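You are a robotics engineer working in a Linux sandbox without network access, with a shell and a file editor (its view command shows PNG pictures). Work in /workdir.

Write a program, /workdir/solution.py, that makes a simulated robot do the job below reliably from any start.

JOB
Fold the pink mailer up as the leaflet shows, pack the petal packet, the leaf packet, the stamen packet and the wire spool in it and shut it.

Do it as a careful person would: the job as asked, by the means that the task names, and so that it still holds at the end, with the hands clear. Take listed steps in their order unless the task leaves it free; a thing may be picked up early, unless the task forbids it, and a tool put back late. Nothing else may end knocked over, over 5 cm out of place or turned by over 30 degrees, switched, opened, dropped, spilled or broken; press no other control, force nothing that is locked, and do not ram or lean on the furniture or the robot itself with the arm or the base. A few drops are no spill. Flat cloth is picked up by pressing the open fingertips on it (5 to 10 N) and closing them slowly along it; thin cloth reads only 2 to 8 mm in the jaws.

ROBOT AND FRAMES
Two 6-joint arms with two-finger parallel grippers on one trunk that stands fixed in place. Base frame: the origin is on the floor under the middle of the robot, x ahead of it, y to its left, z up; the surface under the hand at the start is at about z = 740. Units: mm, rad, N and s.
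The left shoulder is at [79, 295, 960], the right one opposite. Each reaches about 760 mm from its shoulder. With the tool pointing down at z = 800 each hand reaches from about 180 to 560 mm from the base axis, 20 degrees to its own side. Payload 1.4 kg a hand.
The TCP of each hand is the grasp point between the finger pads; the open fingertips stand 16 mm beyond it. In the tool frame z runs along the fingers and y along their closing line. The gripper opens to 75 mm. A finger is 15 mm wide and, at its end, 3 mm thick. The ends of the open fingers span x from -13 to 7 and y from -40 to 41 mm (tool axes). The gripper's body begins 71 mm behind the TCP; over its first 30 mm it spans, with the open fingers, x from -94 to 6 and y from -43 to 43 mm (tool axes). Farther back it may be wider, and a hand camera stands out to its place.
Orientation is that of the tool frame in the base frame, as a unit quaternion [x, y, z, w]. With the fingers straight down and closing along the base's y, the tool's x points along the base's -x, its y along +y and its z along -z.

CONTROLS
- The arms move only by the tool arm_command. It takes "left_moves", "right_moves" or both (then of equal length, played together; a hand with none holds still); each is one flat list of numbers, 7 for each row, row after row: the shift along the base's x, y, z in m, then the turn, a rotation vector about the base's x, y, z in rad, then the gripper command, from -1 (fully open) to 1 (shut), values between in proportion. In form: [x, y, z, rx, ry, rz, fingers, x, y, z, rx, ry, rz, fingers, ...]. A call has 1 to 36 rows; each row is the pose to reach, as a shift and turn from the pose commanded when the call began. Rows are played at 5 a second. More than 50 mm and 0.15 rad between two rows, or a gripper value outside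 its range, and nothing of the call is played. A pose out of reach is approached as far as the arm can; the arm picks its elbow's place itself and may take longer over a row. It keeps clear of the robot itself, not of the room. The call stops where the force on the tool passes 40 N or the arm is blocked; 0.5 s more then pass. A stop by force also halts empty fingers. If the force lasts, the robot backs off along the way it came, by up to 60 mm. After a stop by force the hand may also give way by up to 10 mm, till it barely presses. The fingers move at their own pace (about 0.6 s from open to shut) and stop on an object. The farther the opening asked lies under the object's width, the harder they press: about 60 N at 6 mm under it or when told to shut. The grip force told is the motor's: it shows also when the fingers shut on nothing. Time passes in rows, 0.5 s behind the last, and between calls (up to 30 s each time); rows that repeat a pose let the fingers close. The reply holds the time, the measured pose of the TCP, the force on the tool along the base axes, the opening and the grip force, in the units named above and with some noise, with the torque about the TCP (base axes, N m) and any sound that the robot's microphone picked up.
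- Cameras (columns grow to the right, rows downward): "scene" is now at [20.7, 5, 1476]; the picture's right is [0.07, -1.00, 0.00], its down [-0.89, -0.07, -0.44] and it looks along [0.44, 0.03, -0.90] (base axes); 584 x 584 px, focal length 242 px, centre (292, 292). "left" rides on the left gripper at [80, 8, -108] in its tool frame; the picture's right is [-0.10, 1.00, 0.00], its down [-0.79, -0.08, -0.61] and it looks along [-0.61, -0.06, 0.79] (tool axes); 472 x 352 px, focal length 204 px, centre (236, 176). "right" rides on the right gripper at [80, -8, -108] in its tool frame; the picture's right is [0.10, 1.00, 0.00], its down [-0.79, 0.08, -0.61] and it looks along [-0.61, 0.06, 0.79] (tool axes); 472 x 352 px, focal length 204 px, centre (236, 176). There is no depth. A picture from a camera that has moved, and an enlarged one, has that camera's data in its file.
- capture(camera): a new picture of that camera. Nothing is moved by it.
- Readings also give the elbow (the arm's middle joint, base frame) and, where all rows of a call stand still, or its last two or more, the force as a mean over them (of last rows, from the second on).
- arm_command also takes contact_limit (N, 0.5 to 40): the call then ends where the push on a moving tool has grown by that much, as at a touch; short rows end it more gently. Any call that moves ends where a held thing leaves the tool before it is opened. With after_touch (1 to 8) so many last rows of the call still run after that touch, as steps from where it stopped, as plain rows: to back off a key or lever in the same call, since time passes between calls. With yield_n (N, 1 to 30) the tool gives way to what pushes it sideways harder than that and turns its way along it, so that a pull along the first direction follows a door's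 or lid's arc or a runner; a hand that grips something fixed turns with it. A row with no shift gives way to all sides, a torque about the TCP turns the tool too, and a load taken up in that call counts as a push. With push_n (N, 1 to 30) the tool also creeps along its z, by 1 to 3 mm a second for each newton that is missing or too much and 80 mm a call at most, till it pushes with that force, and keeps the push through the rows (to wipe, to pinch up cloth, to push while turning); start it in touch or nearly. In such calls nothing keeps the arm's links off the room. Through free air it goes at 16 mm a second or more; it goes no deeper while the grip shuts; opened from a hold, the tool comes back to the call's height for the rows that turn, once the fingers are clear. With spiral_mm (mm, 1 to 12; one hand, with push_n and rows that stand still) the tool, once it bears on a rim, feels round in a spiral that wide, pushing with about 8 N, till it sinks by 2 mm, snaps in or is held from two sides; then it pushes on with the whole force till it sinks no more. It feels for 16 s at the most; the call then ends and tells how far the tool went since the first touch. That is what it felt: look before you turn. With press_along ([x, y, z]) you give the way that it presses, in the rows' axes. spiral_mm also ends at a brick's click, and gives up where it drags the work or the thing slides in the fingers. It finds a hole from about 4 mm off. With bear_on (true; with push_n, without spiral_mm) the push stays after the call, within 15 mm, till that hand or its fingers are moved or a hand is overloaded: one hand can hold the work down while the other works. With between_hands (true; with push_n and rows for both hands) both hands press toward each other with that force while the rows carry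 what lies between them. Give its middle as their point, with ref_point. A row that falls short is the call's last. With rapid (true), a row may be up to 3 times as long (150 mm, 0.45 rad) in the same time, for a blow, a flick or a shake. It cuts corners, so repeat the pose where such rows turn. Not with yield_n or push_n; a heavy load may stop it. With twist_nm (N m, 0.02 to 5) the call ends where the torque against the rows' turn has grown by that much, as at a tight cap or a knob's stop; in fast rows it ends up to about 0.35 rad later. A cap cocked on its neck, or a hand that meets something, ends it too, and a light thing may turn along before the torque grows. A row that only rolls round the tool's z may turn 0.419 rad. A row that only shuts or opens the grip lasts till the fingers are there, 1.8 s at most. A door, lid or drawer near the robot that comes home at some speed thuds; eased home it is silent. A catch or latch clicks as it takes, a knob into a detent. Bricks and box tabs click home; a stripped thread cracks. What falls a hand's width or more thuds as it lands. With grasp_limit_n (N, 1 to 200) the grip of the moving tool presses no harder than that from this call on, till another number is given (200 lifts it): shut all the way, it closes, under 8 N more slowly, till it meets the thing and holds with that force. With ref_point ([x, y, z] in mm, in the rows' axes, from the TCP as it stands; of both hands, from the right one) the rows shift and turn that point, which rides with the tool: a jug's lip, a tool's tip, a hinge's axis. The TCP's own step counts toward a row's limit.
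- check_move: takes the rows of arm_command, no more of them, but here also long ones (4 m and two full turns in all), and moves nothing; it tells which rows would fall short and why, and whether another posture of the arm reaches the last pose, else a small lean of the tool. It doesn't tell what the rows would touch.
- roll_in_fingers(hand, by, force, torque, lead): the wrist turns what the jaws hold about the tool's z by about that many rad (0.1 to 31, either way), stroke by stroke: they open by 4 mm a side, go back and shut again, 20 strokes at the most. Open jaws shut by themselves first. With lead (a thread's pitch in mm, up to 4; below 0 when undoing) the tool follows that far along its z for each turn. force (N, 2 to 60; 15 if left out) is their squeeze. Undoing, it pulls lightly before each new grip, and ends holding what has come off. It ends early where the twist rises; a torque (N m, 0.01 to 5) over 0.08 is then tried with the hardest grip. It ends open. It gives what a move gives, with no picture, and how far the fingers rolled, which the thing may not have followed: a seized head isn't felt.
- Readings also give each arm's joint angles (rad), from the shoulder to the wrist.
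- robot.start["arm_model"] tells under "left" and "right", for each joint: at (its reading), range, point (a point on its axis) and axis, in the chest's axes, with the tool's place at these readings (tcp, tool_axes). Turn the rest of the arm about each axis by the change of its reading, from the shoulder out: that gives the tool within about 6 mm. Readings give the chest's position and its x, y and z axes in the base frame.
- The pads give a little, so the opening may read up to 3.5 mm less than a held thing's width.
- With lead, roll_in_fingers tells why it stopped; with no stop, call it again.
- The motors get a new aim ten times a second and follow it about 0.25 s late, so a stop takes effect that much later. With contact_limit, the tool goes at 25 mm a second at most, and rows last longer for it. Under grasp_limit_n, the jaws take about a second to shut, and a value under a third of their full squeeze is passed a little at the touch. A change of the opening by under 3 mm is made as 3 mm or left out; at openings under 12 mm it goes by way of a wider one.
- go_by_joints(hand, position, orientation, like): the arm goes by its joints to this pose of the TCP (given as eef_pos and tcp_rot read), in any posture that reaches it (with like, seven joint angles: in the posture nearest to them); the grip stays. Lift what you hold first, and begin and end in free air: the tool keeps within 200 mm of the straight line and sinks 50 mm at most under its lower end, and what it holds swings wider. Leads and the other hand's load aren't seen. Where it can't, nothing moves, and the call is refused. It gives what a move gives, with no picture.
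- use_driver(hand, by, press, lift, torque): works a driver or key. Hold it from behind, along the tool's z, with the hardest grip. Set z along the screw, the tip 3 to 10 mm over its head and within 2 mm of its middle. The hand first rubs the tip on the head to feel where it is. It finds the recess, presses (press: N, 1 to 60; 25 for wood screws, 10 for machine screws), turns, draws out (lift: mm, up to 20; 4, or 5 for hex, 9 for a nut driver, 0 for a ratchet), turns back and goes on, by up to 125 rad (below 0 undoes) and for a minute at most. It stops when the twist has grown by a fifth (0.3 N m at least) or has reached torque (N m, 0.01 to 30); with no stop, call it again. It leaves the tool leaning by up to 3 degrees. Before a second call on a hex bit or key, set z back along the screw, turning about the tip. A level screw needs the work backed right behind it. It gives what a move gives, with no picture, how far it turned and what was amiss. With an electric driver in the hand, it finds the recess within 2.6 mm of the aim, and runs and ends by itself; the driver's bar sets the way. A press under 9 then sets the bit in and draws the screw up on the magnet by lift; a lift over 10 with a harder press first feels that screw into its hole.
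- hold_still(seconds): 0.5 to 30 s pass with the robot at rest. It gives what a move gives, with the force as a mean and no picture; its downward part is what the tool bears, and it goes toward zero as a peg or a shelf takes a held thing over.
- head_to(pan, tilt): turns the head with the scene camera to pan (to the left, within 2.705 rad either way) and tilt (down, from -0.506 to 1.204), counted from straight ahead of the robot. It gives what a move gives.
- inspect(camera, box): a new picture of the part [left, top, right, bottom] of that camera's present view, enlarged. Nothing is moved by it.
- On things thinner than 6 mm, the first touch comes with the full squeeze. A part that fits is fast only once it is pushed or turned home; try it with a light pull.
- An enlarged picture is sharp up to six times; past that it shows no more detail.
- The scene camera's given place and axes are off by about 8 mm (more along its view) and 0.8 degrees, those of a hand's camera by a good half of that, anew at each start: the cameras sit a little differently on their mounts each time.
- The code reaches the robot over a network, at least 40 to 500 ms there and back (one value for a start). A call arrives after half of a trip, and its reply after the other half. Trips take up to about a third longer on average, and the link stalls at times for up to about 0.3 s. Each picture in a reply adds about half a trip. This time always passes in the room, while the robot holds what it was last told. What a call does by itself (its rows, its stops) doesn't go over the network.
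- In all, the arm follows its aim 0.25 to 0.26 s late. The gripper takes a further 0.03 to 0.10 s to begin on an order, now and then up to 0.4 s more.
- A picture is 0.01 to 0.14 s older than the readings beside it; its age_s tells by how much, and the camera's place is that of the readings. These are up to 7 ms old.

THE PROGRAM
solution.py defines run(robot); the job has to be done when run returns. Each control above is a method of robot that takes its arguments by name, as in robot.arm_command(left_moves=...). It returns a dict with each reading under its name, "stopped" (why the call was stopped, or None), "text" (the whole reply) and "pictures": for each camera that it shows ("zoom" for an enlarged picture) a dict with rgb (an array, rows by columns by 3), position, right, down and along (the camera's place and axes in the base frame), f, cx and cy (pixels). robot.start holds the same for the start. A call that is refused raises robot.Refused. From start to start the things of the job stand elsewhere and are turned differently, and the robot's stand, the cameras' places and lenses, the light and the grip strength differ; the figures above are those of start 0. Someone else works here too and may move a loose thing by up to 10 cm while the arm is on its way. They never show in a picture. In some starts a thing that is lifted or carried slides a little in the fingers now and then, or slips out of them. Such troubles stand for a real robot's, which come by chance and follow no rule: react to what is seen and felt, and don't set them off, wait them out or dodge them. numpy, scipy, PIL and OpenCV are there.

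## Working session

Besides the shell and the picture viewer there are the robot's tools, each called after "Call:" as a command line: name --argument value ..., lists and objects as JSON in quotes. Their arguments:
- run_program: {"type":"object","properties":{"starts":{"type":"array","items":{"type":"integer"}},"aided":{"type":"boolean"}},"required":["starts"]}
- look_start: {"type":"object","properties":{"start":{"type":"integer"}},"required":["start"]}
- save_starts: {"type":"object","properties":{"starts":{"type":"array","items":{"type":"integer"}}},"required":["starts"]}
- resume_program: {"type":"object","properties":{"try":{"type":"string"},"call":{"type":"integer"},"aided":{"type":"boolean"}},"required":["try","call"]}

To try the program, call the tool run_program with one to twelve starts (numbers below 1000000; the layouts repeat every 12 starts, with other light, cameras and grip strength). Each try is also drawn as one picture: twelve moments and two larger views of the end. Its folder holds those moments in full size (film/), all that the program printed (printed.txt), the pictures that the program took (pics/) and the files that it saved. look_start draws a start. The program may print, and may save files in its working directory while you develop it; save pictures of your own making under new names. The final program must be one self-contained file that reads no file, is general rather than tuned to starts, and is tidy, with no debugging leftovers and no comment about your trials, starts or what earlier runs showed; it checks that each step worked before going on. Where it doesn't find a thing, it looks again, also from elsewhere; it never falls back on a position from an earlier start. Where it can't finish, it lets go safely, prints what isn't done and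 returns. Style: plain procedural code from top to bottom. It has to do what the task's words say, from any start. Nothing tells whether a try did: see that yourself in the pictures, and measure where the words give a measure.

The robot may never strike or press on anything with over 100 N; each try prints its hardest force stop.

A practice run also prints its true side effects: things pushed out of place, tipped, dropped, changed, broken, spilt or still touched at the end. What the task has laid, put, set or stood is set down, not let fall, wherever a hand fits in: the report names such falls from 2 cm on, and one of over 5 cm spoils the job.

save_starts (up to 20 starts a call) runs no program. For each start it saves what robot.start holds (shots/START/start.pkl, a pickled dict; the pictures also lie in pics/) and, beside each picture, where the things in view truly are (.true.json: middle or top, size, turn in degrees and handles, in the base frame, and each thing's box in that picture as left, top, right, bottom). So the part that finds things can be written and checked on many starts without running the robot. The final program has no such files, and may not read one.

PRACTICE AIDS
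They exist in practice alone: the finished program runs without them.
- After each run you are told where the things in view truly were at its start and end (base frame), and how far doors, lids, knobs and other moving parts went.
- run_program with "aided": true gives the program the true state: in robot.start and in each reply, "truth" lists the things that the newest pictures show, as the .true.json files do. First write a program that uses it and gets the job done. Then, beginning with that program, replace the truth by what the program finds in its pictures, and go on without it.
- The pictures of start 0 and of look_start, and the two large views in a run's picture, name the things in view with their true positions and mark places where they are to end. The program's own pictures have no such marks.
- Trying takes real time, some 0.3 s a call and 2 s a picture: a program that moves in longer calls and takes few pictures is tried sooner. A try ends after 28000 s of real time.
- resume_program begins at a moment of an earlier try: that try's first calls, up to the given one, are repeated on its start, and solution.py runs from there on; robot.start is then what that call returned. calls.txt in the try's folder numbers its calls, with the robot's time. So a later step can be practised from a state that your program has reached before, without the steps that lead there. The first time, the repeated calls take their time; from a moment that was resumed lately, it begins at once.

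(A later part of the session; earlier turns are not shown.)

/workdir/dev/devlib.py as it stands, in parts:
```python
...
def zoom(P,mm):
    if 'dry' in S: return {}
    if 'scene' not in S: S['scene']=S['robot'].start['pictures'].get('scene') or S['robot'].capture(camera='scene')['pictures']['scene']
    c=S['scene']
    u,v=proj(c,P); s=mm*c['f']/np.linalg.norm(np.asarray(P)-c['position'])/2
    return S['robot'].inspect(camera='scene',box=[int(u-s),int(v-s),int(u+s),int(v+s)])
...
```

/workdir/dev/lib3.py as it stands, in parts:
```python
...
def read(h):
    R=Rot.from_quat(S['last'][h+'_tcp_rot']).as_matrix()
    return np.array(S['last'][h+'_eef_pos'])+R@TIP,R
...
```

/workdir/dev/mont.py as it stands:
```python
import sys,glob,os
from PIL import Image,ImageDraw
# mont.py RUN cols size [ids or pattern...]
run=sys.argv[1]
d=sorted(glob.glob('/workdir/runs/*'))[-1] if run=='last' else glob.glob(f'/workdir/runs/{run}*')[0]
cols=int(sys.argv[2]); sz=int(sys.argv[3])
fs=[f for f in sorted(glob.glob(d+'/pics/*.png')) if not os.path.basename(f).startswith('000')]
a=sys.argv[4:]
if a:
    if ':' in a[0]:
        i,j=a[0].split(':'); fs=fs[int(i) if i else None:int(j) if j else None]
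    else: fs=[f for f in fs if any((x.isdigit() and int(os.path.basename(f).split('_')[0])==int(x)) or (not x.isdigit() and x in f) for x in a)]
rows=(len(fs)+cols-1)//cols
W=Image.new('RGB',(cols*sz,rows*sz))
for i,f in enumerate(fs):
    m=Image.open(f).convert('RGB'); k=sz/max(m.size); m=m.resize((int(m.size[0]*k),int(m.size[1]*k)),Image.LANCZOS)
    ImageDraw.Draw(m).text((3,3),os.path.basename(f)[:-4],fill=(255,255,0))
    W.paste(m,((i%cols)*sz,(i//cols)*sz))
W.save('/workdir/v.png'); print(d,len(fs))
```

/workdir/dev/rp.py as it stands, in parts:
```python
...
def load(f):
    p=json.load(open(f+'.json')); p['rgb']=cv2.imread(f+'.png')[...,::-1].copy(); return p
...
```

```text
truly, at the start (base frame, mm): pink mailer middle [390.0, -11.0, 741.0], turned -133.0 degrees; petal packet middle [468.0, 311.0, 749.0], turned 5.0 degrees; pink mailer inside top [393.0, -13.0, 743.0], turned -133.0 degrees; leaf packet middle [357.0, 245.0, 748.0], turned 74.0 degrees; stamen packet middle [286.0, -356.0, 748.0], turned 32.0 degrees; wire spool middle [362.0, -353.0, 748.0], turned 48.0 degrees; pink mailer front wall middle [325.0, 49.0, 741.0], turned to 0.0 degrees (shut 90.0, open 0.0); pink mailer right wall top middle [278.0, -132.0, 741.0], turned to 0.0 degrees (shut 90.0, open 0.0); pink mailer right inner wall middle [255.0, -157.0, 741.0], turned to 0.0 degrees (shut 90.0, open 0.0); pink mailer right outer wall middle [302.0, -106.0, 741.0], turned to -0.0 degrees (shut 90.0, open 0.0); pink mailer right back ear middle [372.0, -158.0, 741.0], turned to 0.0 degrees (shut 90.0, open 0.0); pink mailer right front ear middle [245.0, -40.0, 741.0], turned to -0.0 degrees (shut 90.0, open 0.0); pink mailer left front ear middle [407.0, 136.0, 741.0], turned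 to -0.0 degrees (shut 90.0, open 0.0); pink mailer right lid wing middle [443.0, -210.0, 741.0], turned to 0.0 degrees (shut 90.0, open 0.0); pink mailer back wall middle [455.0, -71.0, 741.0], turned to -0.0 degrees (shut 90.0, open 0.0); pink mailer left outer wall middle [478.0, 85.0, 741.0], turned to -0.0 degrees (shut 90.0, open 0.0)
truly, at the end (base frame, mm): pink mailer middle [545.0, -2.0, 741.0], turned -88.0 degrees; pink mailer left wall top middle [542.0, 93.0, 805.0], turned to 82.7 degrees (shut 90.0, open 0.0); pink mailer right wall top middle [549.0, -97.0, 805.0], turned to 80.6 degrees (shut 90.0, open 0.0); pink mailer left outer wall middle [542.0, 96.0, 773.0], turned to 89.6 degrees (shut 90.0, open 0.0); pink mailer right outer wall middle [549.0, -101.0, 773.0], turned to 89.6 degrees (shut 90.0, open 0.0); pink mailer left inner wall middle [542.0, 90.0, 774.0], turned to 97.3 degrees (shut 90.0, open 0.0); pink mailer left lid wing middle [543.0, 86.0, 779.0], turned to 88.3 degrees (shut 90.0, open 0.0); pink mailer right inner wall middle [549.0, -93.0, 775.0], turned to 98.6 degrees (shut 90.0, open 0.0); pink mailer right lid wing middle [549.0, -89.0, 779.0], turned to 89.0 degrees (shut 90.0, open 0.0); pink mailer front wall middle [488.0, -4.0, 773.0], turned to 89.2 degrees (shut 90.0, open 0.0); pink mailer tuck flap middle [491.0, -4.0, 772.0], turned to 88.3 degrees (shut 90.0, open 0.0)
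truly, parts that move: pink mailer front wall turns from 90 (shut) to 0 (open) degrees: 0 at the start, 0 to 139.5 on the way, 89.2 at the end; pink mailer right wall top turns from 90 (shut) to 0 (open) degrees: 0 at the start, 0 to 98.6 on the way, 80.6 at the end; pink mailer right inner wall turns from 90 (shut) to 0 (open) degrees: 0 at the start, 0 to 109.9 on the way, 98.6 at the end; pink mailer right outer wall turns from 90 (shut) to 0 (open) degrees: -0 at the start, -0 to 90.4 on the way, 89.6 at the end; pink mailer right back ear turns from 90 (shut) to 0 (open) degrees: 0 at the start, -51.2 to 152.6 on the way, 89.5 at the end; pink mailer right front ear turns from 90 (shut) to 0 (open) degrees: -0 at the start, -9.5 to 154.6 on the way, 89.5 at the end; pink mailer left front ear turns from 90 (shut) to 0 (open) degrees: -0 at the start, -9.5 to 146.8 on the way, 89.5 at the end; pink mailer right lid wing turns from 90 (shut) to 0 (open) degrees: 0 at the start, -25 to 89.7 on the way, 89 at the end
The mailer is folded, packed and shut.

start 310: the program ran to its end; ended at 1205 s after 513 calls; force stops 0; side effects: none; picture: runs/076_start310/film.png
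truly, at the start (base frame, mm): pink mailer middle [338.0, 95.0, 741.0], turned -96.0 degrees; petal packet middle [455.0, 385.0, 749.0], turned -42.0 degrees; pink mailer inside top [342.0, 94.0, 743.0], turned -96.0 degrees; leaf packet middle [326.0, 397.0, 748.0], turned -118.0 degrees; stamen packet middle [490.0, -230.0, 748.0], turned -122.0 degrees; wire spool middle [298.0, -198.0, 748.0], turned -51.0 degrees; pink mailer right front ear middle [240.0, -16.0, 741.0], turned to -0.0 degrees (shut 90.0, open 0.0); pink mailer left outer wall middle [351.0, 224.0, 741.0], turned to -0.0 degrees (shut 90.0, open 0.0); pink mailer left wall top middle [355.0, 259.0, 741.0], turned to 0.0 degrees (shut 90.0, open 0.0); pink mailer left front ear middle [264.0, 223.0, 741.0], turned to -0.0 degrees (shut 90.0, open 0.0); pink mailer right outer wall middle [325.0, -35.0, 741.0], turned to -0.0 degrees (shut 90.0, open 0.0); pink mailer left inner wall middle [358.0, 293.0, 741.0], turned to 0.0 degrees (shut 90.0, open 0.0); pink mailer right wall top middle [322.0, -69.0, 741.0], turned to 0.0 degrees (shut 90.0, open 0.0); pink mailer right inner wall middle [318.0, -104.0, 741.0], turned to 0.0 degrees (shut 90.0, open 0.0); pink mailer left back ear middle [436.0, 205.0, 741.0], turned to 0.0 degrees (shut 90.0, open 0.0); pink mailer front wall middle [251.0, 103.0, 741.0], turned to 0.0 degrees (shut 90.0, open 0.0)
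truly, at the end (base frame, mm): pink mailer middle [548.0, -1.0, 741.0], turned -92.0 degrees; pink mailer right front ear middle [513.0, -95.0, 772.0], turned to 89.5 degrees (shut 90.0, open 0.0); pink mailer right wall top middle [545.0, -96.0, 805.0], turned to 80.6 degrees (shut 90.0, open 0.0); pink mailer right outer wall middle [545.0, -100.0, 773.0], turned to 89.6 degrees (shut 90.0, open 0.0); pink mailer left front ear middle [519.0, 95.0, 772.0], turned to 89.5 degrees (shut 90.0, open 0.0); pink mailer right inner wall middle [545.0, -92.0, 775.0], turned to 98.7 degrees (shut 90.0, open 0.0); pink mailer left wall top middle [550.0, 94.0, 805.0], turned to 82.6 degrees (shut 90.0, open 0.0); pink mailer right lid wing middle [546.0, -89.0, 779.0], turned to 89.0 degrees (shut 90.0, open 0.0); pink mailer left outer wall middle [551.0, 97.0, 773.0], turned to 89.6 degrees (shut 90.0, open 0.0); pink mailer left inner wall middle [550.0, 91.0, 774.0], turned to 97.4 degrees (shut 90.0, open 0.0); pink mailer left lid wing middle [551.0, 87.0, 779.0], turned to 88.3 degrees (shut 90.0, open 0.0); pink mailer front wall middle [491.0, 1.0, 773.0], turned to 89.3 degrees (shut 90.0, open 0.0); pink mailer tuck flap middle [494.0, 0.0, 772.0], turned to 88.3 degrees (shut 90.0, open 0.0)
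truly, parts that move: pink mailer right front ear turns from 90 (shut) to 0 (open) degrees: -0 at the start, -7.5 to 152.7 on the way, 89.5 at the end; pink mailer left outer wall turns from 90 (shut) to 0 (open) degrees: -0 at the start, -0.1 to 90.4 on the way, 89.6 at the end; pink mailer left wall top turns from 90 (shut) to 0 (open) degrees: 0 at the start, -0.6 to 98.3 on the way, 82.6 at the end; pink mailer left front ear turns from 90 (shut) to 0 (open) degrees: -0 at the start, -7.5 to 146.8 on the way, 89.5 at the end; pink mailer right outer wall turns from 90 (shut) to 0 (open) degrees: -0 at the start, -0 to 90.4 on the way, 89.6 at the end; pink mailer left inner wall turns from 90 (shut) to 0 (open) degrees: 0 at the start, 0 to 110 on the way, 97.4 at the end; pink mailer right wall top turns from 90 (shut) to 0 (open) degrees: 0 at the start, 0 to 97.3 on the way, 80.6 at the end; pink mailer right inner wall turns from 90 (shut) to 0 (open) degrees: 0 at the start, -0.1 to 108.7 on the way, 98.7 at the end
Setback: stopped in row 12 (right hand): the held thing left the tool; the commanded pose is now the measured one
The mailer is folded, packed and shut.

start 311: the program ran to its end; ended at 1091 s after 451 calls; force stops 0; side effects: none; picture: runs/076_start311/film.png
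truly, at the start (base frame, mm): pink mailer middle [376.0, -20.0, 741.0], turned -168.0 degrees; petal packet middle [261.0, 221.0, 749.0], turned -69.0 degrees; pink mailer inside top [377.0, -23.0, 743.0], turned -168.0 degrees; leaf packet middle [398.0, 224.0, 748.0], turned 54.0 degrees; stamen packet middle [590.0, -398.0, 748.0], turned -154.0 degrees; wire spool middle [343.0, -364.0, 748.0], turned -127.0 degrees; pink mailer front wall middle [357.0, 66.0, 741.0], turned to 0.0 degrees (shut 90.0, open 0.0); pink mailer right front ear middle [240.0, 40.0, 741.0], turned to -0.0 degrees (shut 90.0, open 0.0); pink mailer right lid wing middle [305.0, -214.0, 741.0], turned to 0.0 degrees (shut 90.0, open 0.0); pink mailer lid middle [413.0, -190.0, 741.0], turned to -0.0 degrees (shut 90.0, open 0.0); pink mailer right back ear middle [277.0, -130.0, 741.0], turned to 0.0 degrees (shut 90.0, open 0.0); pink mailer tuck flap middle [431.0, -271.0, 741.0], turned to -0.0 degrees (shut 90.0, open 0.0); pink mailer back wall middle [395.0, -106.0, 741.0], turned to -0.0 degrees (shut 90.0, open 0.0); pink mailer left front ear middle [475.0, 91.0, 741.0], turned to -0.0 degrees (shut 90.0, open 0.0); pink mailer right outer wall middle [249.0, -47.0, 741.0], turned to -0.0 degrees (shut 90.0, open 0.0); pink mailer right wall top middle [215.0, -55.0, 741.0], turned to -0.0 degrees (shut 90.0, open 0.0)
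truly, at the end (base frame, mm): pink mailer middle [539.0, -6.0, 741.0], turned -89.0 degrees; pink mailer right wall top middle [542.0, -101.0, 805.0], turned to 80.6 degrees (shut 90.0, open 0.0); pink mailer right outer wall middle [542.0, -104.0, 773.0], turned to 89.6 degrees (shut 90.0, open 0.0); pink mailer left wall top middle [537.0, 89.0, 805.0], turned to 83.5 degrees (shut 90.0, open 0.0); pink mailer right inner wall middle [542.0, -97.0, 775.0], turned to 98.7 degrees (shut 90.0, open 0.0); pink mailer right lid wing middle [542.0, -93.0, 779.0], turned to 89.0 degrees (shut 90.0, open 0.0); pink mailer left outer wall middle [537.0, 93.0, 773.0], turned to 89.6 degrees (shut 90.0, open 0.0); pink mailer left inner wall middle [537.0, 86.0, 774.0], turned to 96.3 degrees (shut 90.0, open 0.0); pink mailer left lid wing middle [538.0, 82.0, 779.0], turned to 88.6 degrees (shut 90.0, open 0.0); pink mailer front wall middle [482.0, -7.0, 773.0], turned to 89.3 degrees (shut 90.0, open 0.0); pink mailer tuck flap middle [485.0, -7.0, 772.0], turned to 88.3 degrees (shut 90.0, open 0.0); pink mailer lid middle [540.0, -6.0, 802.0], turned to 91.3 degrees (shut 90.0, open 0.0)
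truly, parts that move: pink mailer front wall turns from 90 (shut) to 0 (open) degrees: 0 at the start, -0.1 to 139.1 on the way, 89.3 at the end; pink mailer right front ear turns from 90 (shut) to 0 (open) degrees: -0 at the start, -8.6 to 157.7 on the way, 89.5 at the end; pink mailer right lid wing turns from 90 (shut) to 0 (open) degrees: 0 at the start, -25.9 to 90.7 on the way, 89 at the end; pink mailer lid turns from 90 (shut) to 0 (open) degrees: -0 at the start, -15.1 to 91.3 on the way, 91.3 at the end; pink mailer right back ear turns from 90 (shut) to 0 (open) degrees: 0 at the start, -43.6 to 146 on the way, 89.5 at the end; pink mailer tuck flap turns from 90 (shut) to 0 (open) degrees: -0 at the start, -0.8 to 115.4 on the way, 88.3 at the end; pink mailer back wall turns from 90 (shut) to 0 (open) degrees: -0 at the start, -0 to 152.1 on the way, 91.1 at the end; pink mailer left front ear turns from 90 (shut) to 0 (open) degrees: -0 at the start, -8.6 to 148.6 on the way, 89.5 at the end
The mailer is folded, packed and shut.
```

```bash
cd /workdir; ls runs/076_start308/film; cat > dev/ends.py <<'EOF'
import glob,os,sys,re
from PIL import Image,ImageDraw
runs=sorted(glob.glob('runs/%s_*'%sys.argv[1])); S=300
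W=Image.new('RGB',(6*S,4*S))
num=lambda f:int(os.path.basename(f).split('_')[0])
for i,r in enumerate(runs):
    Z=sorted(glob.glob(r+'/pics/*zoom.png'),key=num); L=sorted(glob.glob(r+'/pics/*left.png'),key=num)
    # first side view comes after the packing: the last run of left pictures, each preceded by a zoom
    side=[l for l in L if num(l)>num(Z[-1])-110]
    last=Z[-1]; cand=[z for z in Z if any(0<num(l)-num(z)<=3 for l in side)]
    for k,f in enumerate((cand[0],last)):
        m=Image.open(f).convert('RGB'); m.thumbnail((S,S)); ImageDraw.Draw(m).text((3,3),r[-3:]+' '+os.path.basename(f)[:3],fill=(255,255,0))
        W.paste(m,(((2*i+k)%6)*S,((2*i+k)//6)*S))
W.save('v.png')
EOF
python3 dev/ends.py 076; for s in 308 310; do grep -n -i -B2 -A2 "left the tool" runs/076_start$s/calls.txt | cut -c1-220; done; head -3 runs/076_start308/calls.txt | cut -c1-200
```

```text
00_0s.png
01_41s.png
02_80s.png
03_121s.png
04_180s.png
05_261s.png
06_371s.png
07_514s.png
08_719s.png
09_842s.png
10_991s.png
11_1150s.png
1 3.2 s arm_command
2 3.2 s inspect
3 3.7 s inspect
```

View /workdir/v.png

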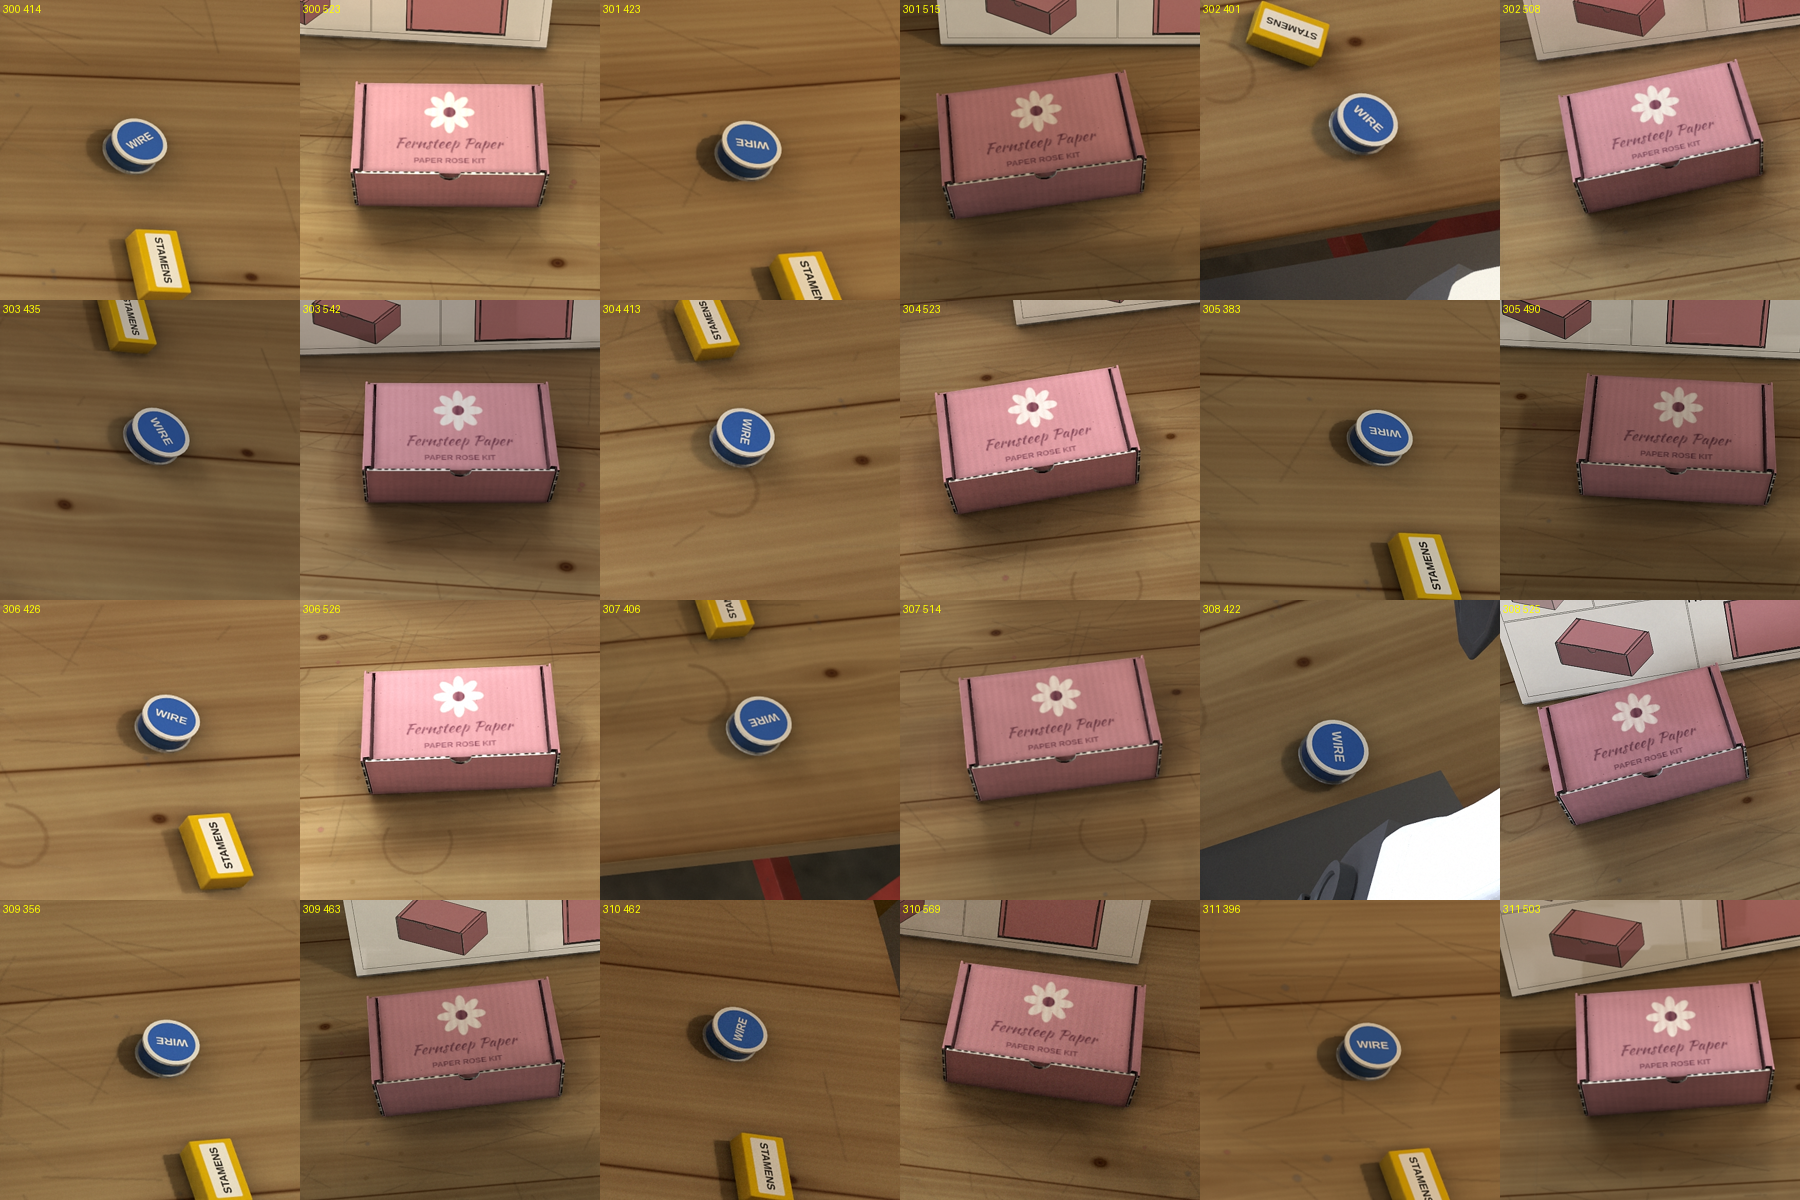

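View /workdir/runs/076_start308/film.png

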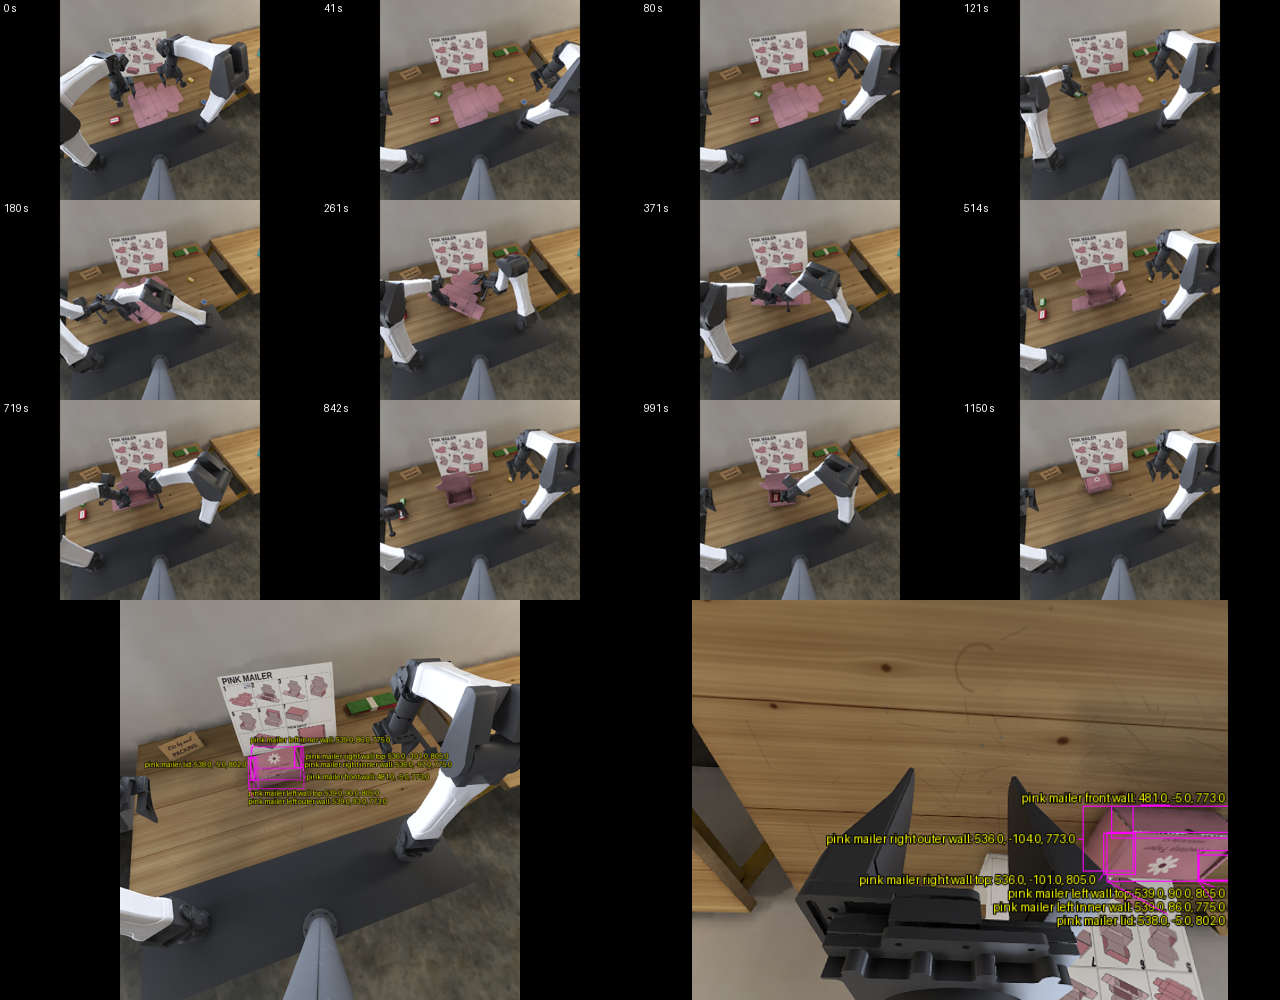

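```bash
cd /workdir; cat > dev/ends2.py <<'EOF'
import glob,os,sys,re
from PIL import Image,ImageDraw
runs=sorted(glob.glob('runs/%s_*'%sys.argv[1])); S=400
W=Image.new('RGB',(4*S,3*S))
num=lambda f:int(os.path.basename(f).split('_')[0])
for i,r in enumerate(runs):
    Z=sorted(glob.glob(r+'/pics/*zoom.png'),key=num); L=sorted(glob.glob(r+'/pics/*left.png'),key=num); R=max(map(num,glob.glob(r+'/pics/*right.png')))
    side=min(num(l) for l in L if num(l)>R)
    f=[z for z in Z if num(z)<side][-1]
    m=Image.open(f).convert('RGB'); m.thumbnail((S,S)); ImageDraw.Draw(m).text((3,3),r[-3:]+' '+os.path.basename(f)[:3],fill=(255,255,0))
    W.paste(m,((i%4)*S,(i//4)*S))
W.save('v.png')
EOF
python3 dev/ends2.py 076; for s in 308 310; do echo $s; grep -n -B3 -A1 go_by_joints runs/076_start$s/calls.txt | cut -c1-120 | head -60; done
```

```text
308
239-239 579.4 s arm_command
240-240 581.5 s arm_command
241-241 583.0 s arm_command
242:242 583.8 s go_by_joints
243:243 584.5 s go_by_joints
244-244 585.9 s arm_command
245-245 588.0 s arm_command
246-246 589.4 s arm_command
247-247 591.7 s arm_command
248:248 592.5 s go_by_joints
249:249 593.3 s go_by_joints
250-250 594.6 s arm_command
--
352-352 846.2 s arm_command
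353-353 847.6 s arm_command
354-354 854.5 s arm_command
355:355 855.3 s go_by_joints
356:356 856.0 s go_by_joints
357-357 857.4 s arm_command
358-358 859.5 s arm_command
359:359 860.3 s go_by_joints
360:360 861.0 s go_by_joints
361-361 862.4 s arm_command
310
485-485 1134.4 s arm_command
486-486 1138.0 s arm_command
487-487 1141.6 s arm_command
488:488 1142.3 s go_by_joints
489:489 1143.1 s go_by_joints
490-490 1144.5 s arm_command
491-491 1146.6 s arm_command
492-492 1148.0 s arm_command
493-493 1150.2 s arm_command
494:494 1150.9 s go_by_joints
495:495 1151.7 s go_by_joints
496-496 1153.1 s arm_command
```

View /workdir/v.png

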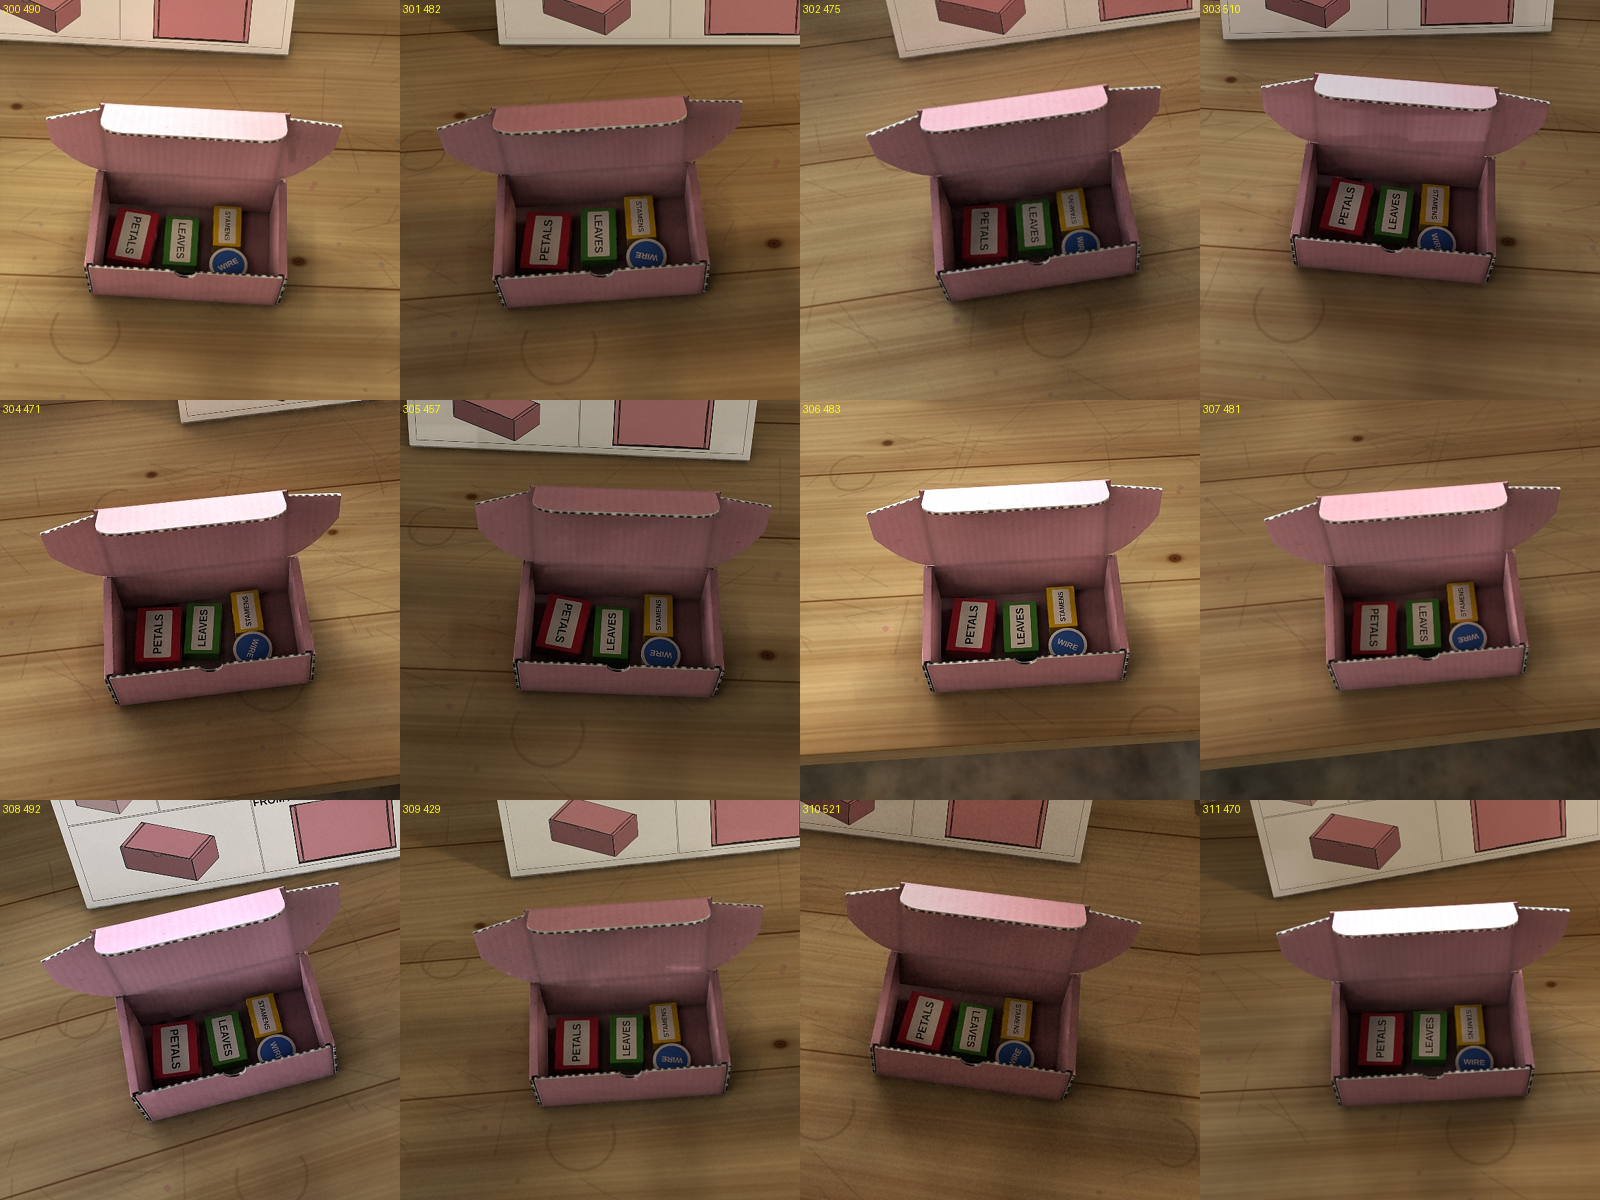

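```bash
cd /workdir; ls runs/076_start308/pics | grep png | sort -n | awk -F_ '$1>270 && $1<425' | tr '\n' ' '; echo; sed -n 225,256p runs/076_start308/calls.txt | tr '\n' ';'; echo; sed -n 338,372p runs/076_start308/calls.txt | tr '\n' ';'; python3 - <<'EOF'
import glob,os,json
fs=sorted(glob.glob('/workdir/runs/076_start308/pics/*.json'),key=lambda f:int(os.path.basename(f).split('_')[0]))
print(json.load(open(fs[60])))
EOF
```

```text
276_zoom.png 299_zoom.png 315_zoom.png 349_zoom.png 354_zoom.png 368_zoom.png 391_zoom.png 393_zoom.png 394_zoom.png 395_zoom.png 396_zoom.png 397_zoom.png 400_left.png 417_zoom.png 419_zoom.png 420_zoom.png 421_zoom.png 422_zoom.png 
225 536.2 s arm_command;226 541.0 s arm_command;227 542.9 s arm_command;228 545.9 s arm_command;229 546.8 s arm_command;230 549.2 s arm_command;231 552.5 s arm_command;232 556.7 s arm_command;233 556.7 s inspect;234 563.8 s arm_command;235 567.3 s arm_command;236 568.3 s arm_command;237 569.8 s arm_command;238 574.0 s arm_command;239 579.4 s arm_command;240 581.5 s arm_command;241 583.0 s arm_command;242 583.8 s go_by_joints;243 584.5 s go_by_joints;244 585.9 s arm_command;245 588.0 s arm_command;246 589.4 s arm_command;247 591.7 s arm_command;248 592.5 s go_by_joints;249 593.3 s go_by_joints;250 594.6 s arm_command;251 598.8 s arm_command;252 600.1 s arm_command;253 602.7 s arm_command;254 603.5 s arm_command;255 603.5 s inspect;256 610.5 s arm_command;
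338 825.3 s arm_command;339 828.8 s arm_command;340 832.8 s arm_command;341 832.9 s inspect;342 835.3 s arm_command;343 835.3 s inspect;344 835.4 s inspect;345 835.5 s inspect;346 835.6 s inspect;347 835.7 s inspect;348 837.7 s arm_command;349 840.3 s arm_command;350 840.3 s capture;351 842.3 s arm_command;352 846.2 s arm_command;353 847.6 s arm_command;354 854.5 s arm_command;355 855.3 s go_by_joints;356 856.0 s go_by_joints;357 857.4 s arm_command;358 859.5 s arm_command;359 860.3 s go_by_joints;360 861.0 s go_by_joints;361 862.4 s arm_command;362 865.3 s arm_command;363 866.1 s arm_command;364 866.8 s arm_command;365 867.6 s arm_command;366 867.6 s inspect;367 870.0 s arm_command;368 870.0 s inspect;369 870.1 s inspect;370 870.2 s inspect;371 870.3 s inspect;372 872.3 s arm_command;{'position': [17.4, -19.2, 1475.5], 'right': [-0.29, -0.957, 0.0], 'down': [-0.8614, 0.261, -0.4358], 'along': [0.4171, -0.1264, -0.9], 'f': 2540.5, 'cx': -507.8, 'cy': 770.2, 'age_s': 0.017}
```

```bash
cd /workdir; python3 dev/mont.py 076_start308 3 420 276 299 391 400 417 419
```

```text
/workdir/runs/076_start308 6
```

View /workdir/v.png

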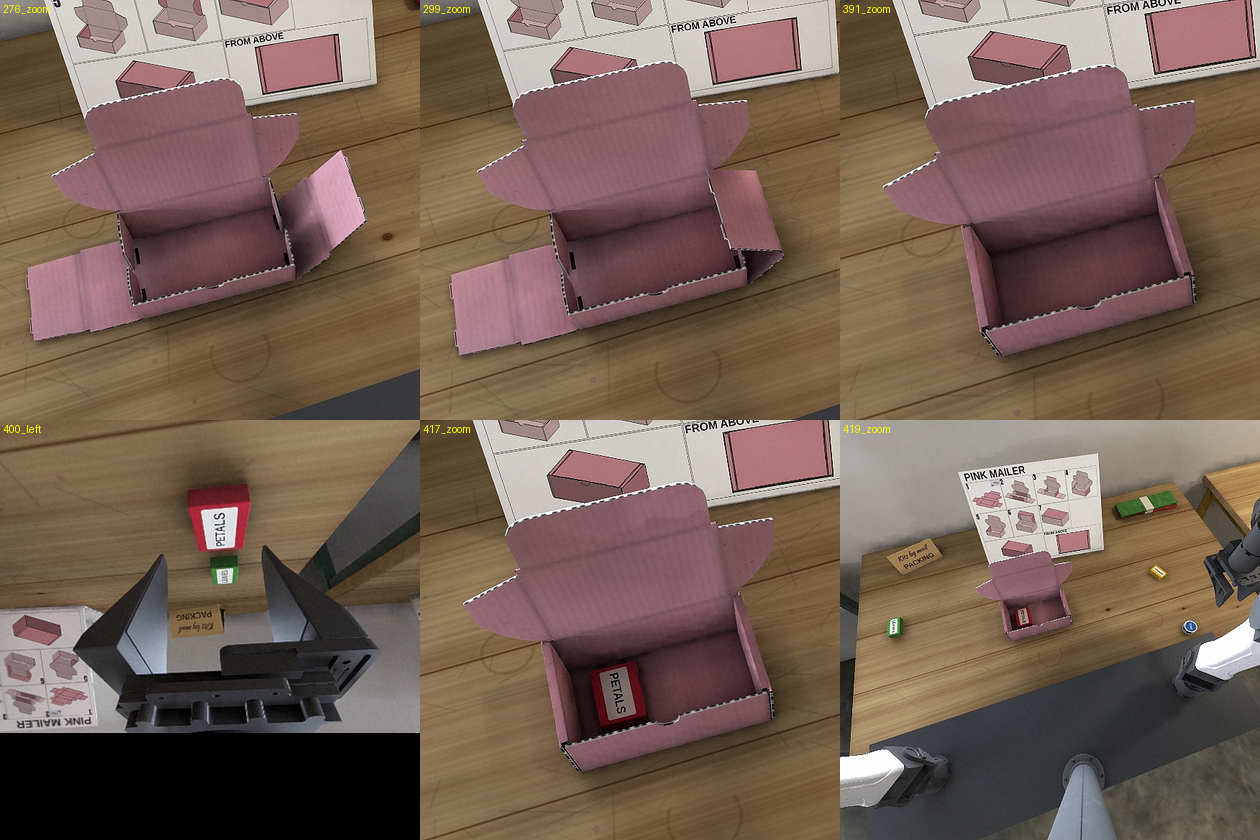

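```bash
cd /workdir; cmp solution.py dev/final_076.py && cmp solution.py runs/076_start300/solution.py && echo same; grep -n -E "#" solution.py | cut -c1-140; python3 - <<'EOF'
import ast
src=open('/workdir/solution.py').read(); t=ast.parse(src)
names={n.id for n in ast.walk(t) if isinstance(n,ast.Name) and isinstance(n.ctx,ast.Load)}
defs=[n.name for n in t.body if isinstance(n,(ast.FunctionDef,ast.ClassDef))]+[x.id for n in t.body if isinstance(n,ast.Assign) for y in n.targets for x in ast.walk(y) if isinstance(x,ast.Name)]
print('unused',[d for d in defs if d not in names])
print([a.asname or a.name for n in t.body if isinstance(n,(ast.Import,ast.ImportFrom)) for a in n.names if (a.asname or a.name) not in names])
EOF
grep -n "print(" solution.py | cut -c1-130
```

```text
same
24:world = {}   # the robot, its last reply and what is known of the cameras and the table
25:arms = {}    # for each hand: its arm's models and what it was last told
26:mailer = {}  # its place x, y, the bearing of its lid, and the angle of each panel's crease
33:# ---------------------------------------------------------------- geometry
71:# ---------------------------------------------------------------- the mailer's shape
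143:# ---------------------------------------------------------------- the arms
145:TIP = vec(0, 0, 16)                                    # the point between the fingertips, from the TCP
147:STIFFNESS = vec(80, 80, 80, 10, 10, 10)                # of the motors, N m / rad
148:FLEX = 0.125 / STIFFNESS                               # of the links behind them, rad / N m
149:STICTION = vec(5.5, 20, 14.5, 12, 12, 11.5) / 1000     # how far a joint stays behind its aim
154:                 for y in (-half, half)], float)       # corners of the gripper's body and of its camera
159:    limits[2, 0] = 0.55  # a straighter elbow may flip over
367:# ---------------------------------------------------------------- pictures
452:# ---------------------------------------------------------------- the mailer in a picture
623:# ---------------------------------------------------------------- the things to pack in a picture
677:# ---------------------------------------------------------------- looking round
809:# ---------------------------------------------------------------- way points on the card
869:# ---------------------------------------------------------------- moving the mailer
941:# ---------------------------------------------------------------- front and back wall
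1067:# ---------------------------------------------------------------- ears and side walls
1222:# ---------------------------------------------------------------- the lid
1374:# ---------------------------------------------------------------- the things to pack
1376:# For each thing, in the order of packing: where the fingertips come down in the box, how far they then slide, the
1377:# hand's lean, and how far in front of the thing's middle they grip it.
1498:# ---------------------------------------------------------------- the job
unused ['run']
[]
1628:                print(f'While the {h} hand drew back:', setback)
1634:        print('Not done: the walls are not all folded and locked.')
1636:        print('Not done: still to be packed are the', ', the '.join(missing) + '.')
1637:    print('Not done: the mailer is not shut.')
1649:                print('The mailer is folded, packed and shut.')
1658:            print('Setback:', setback)
```

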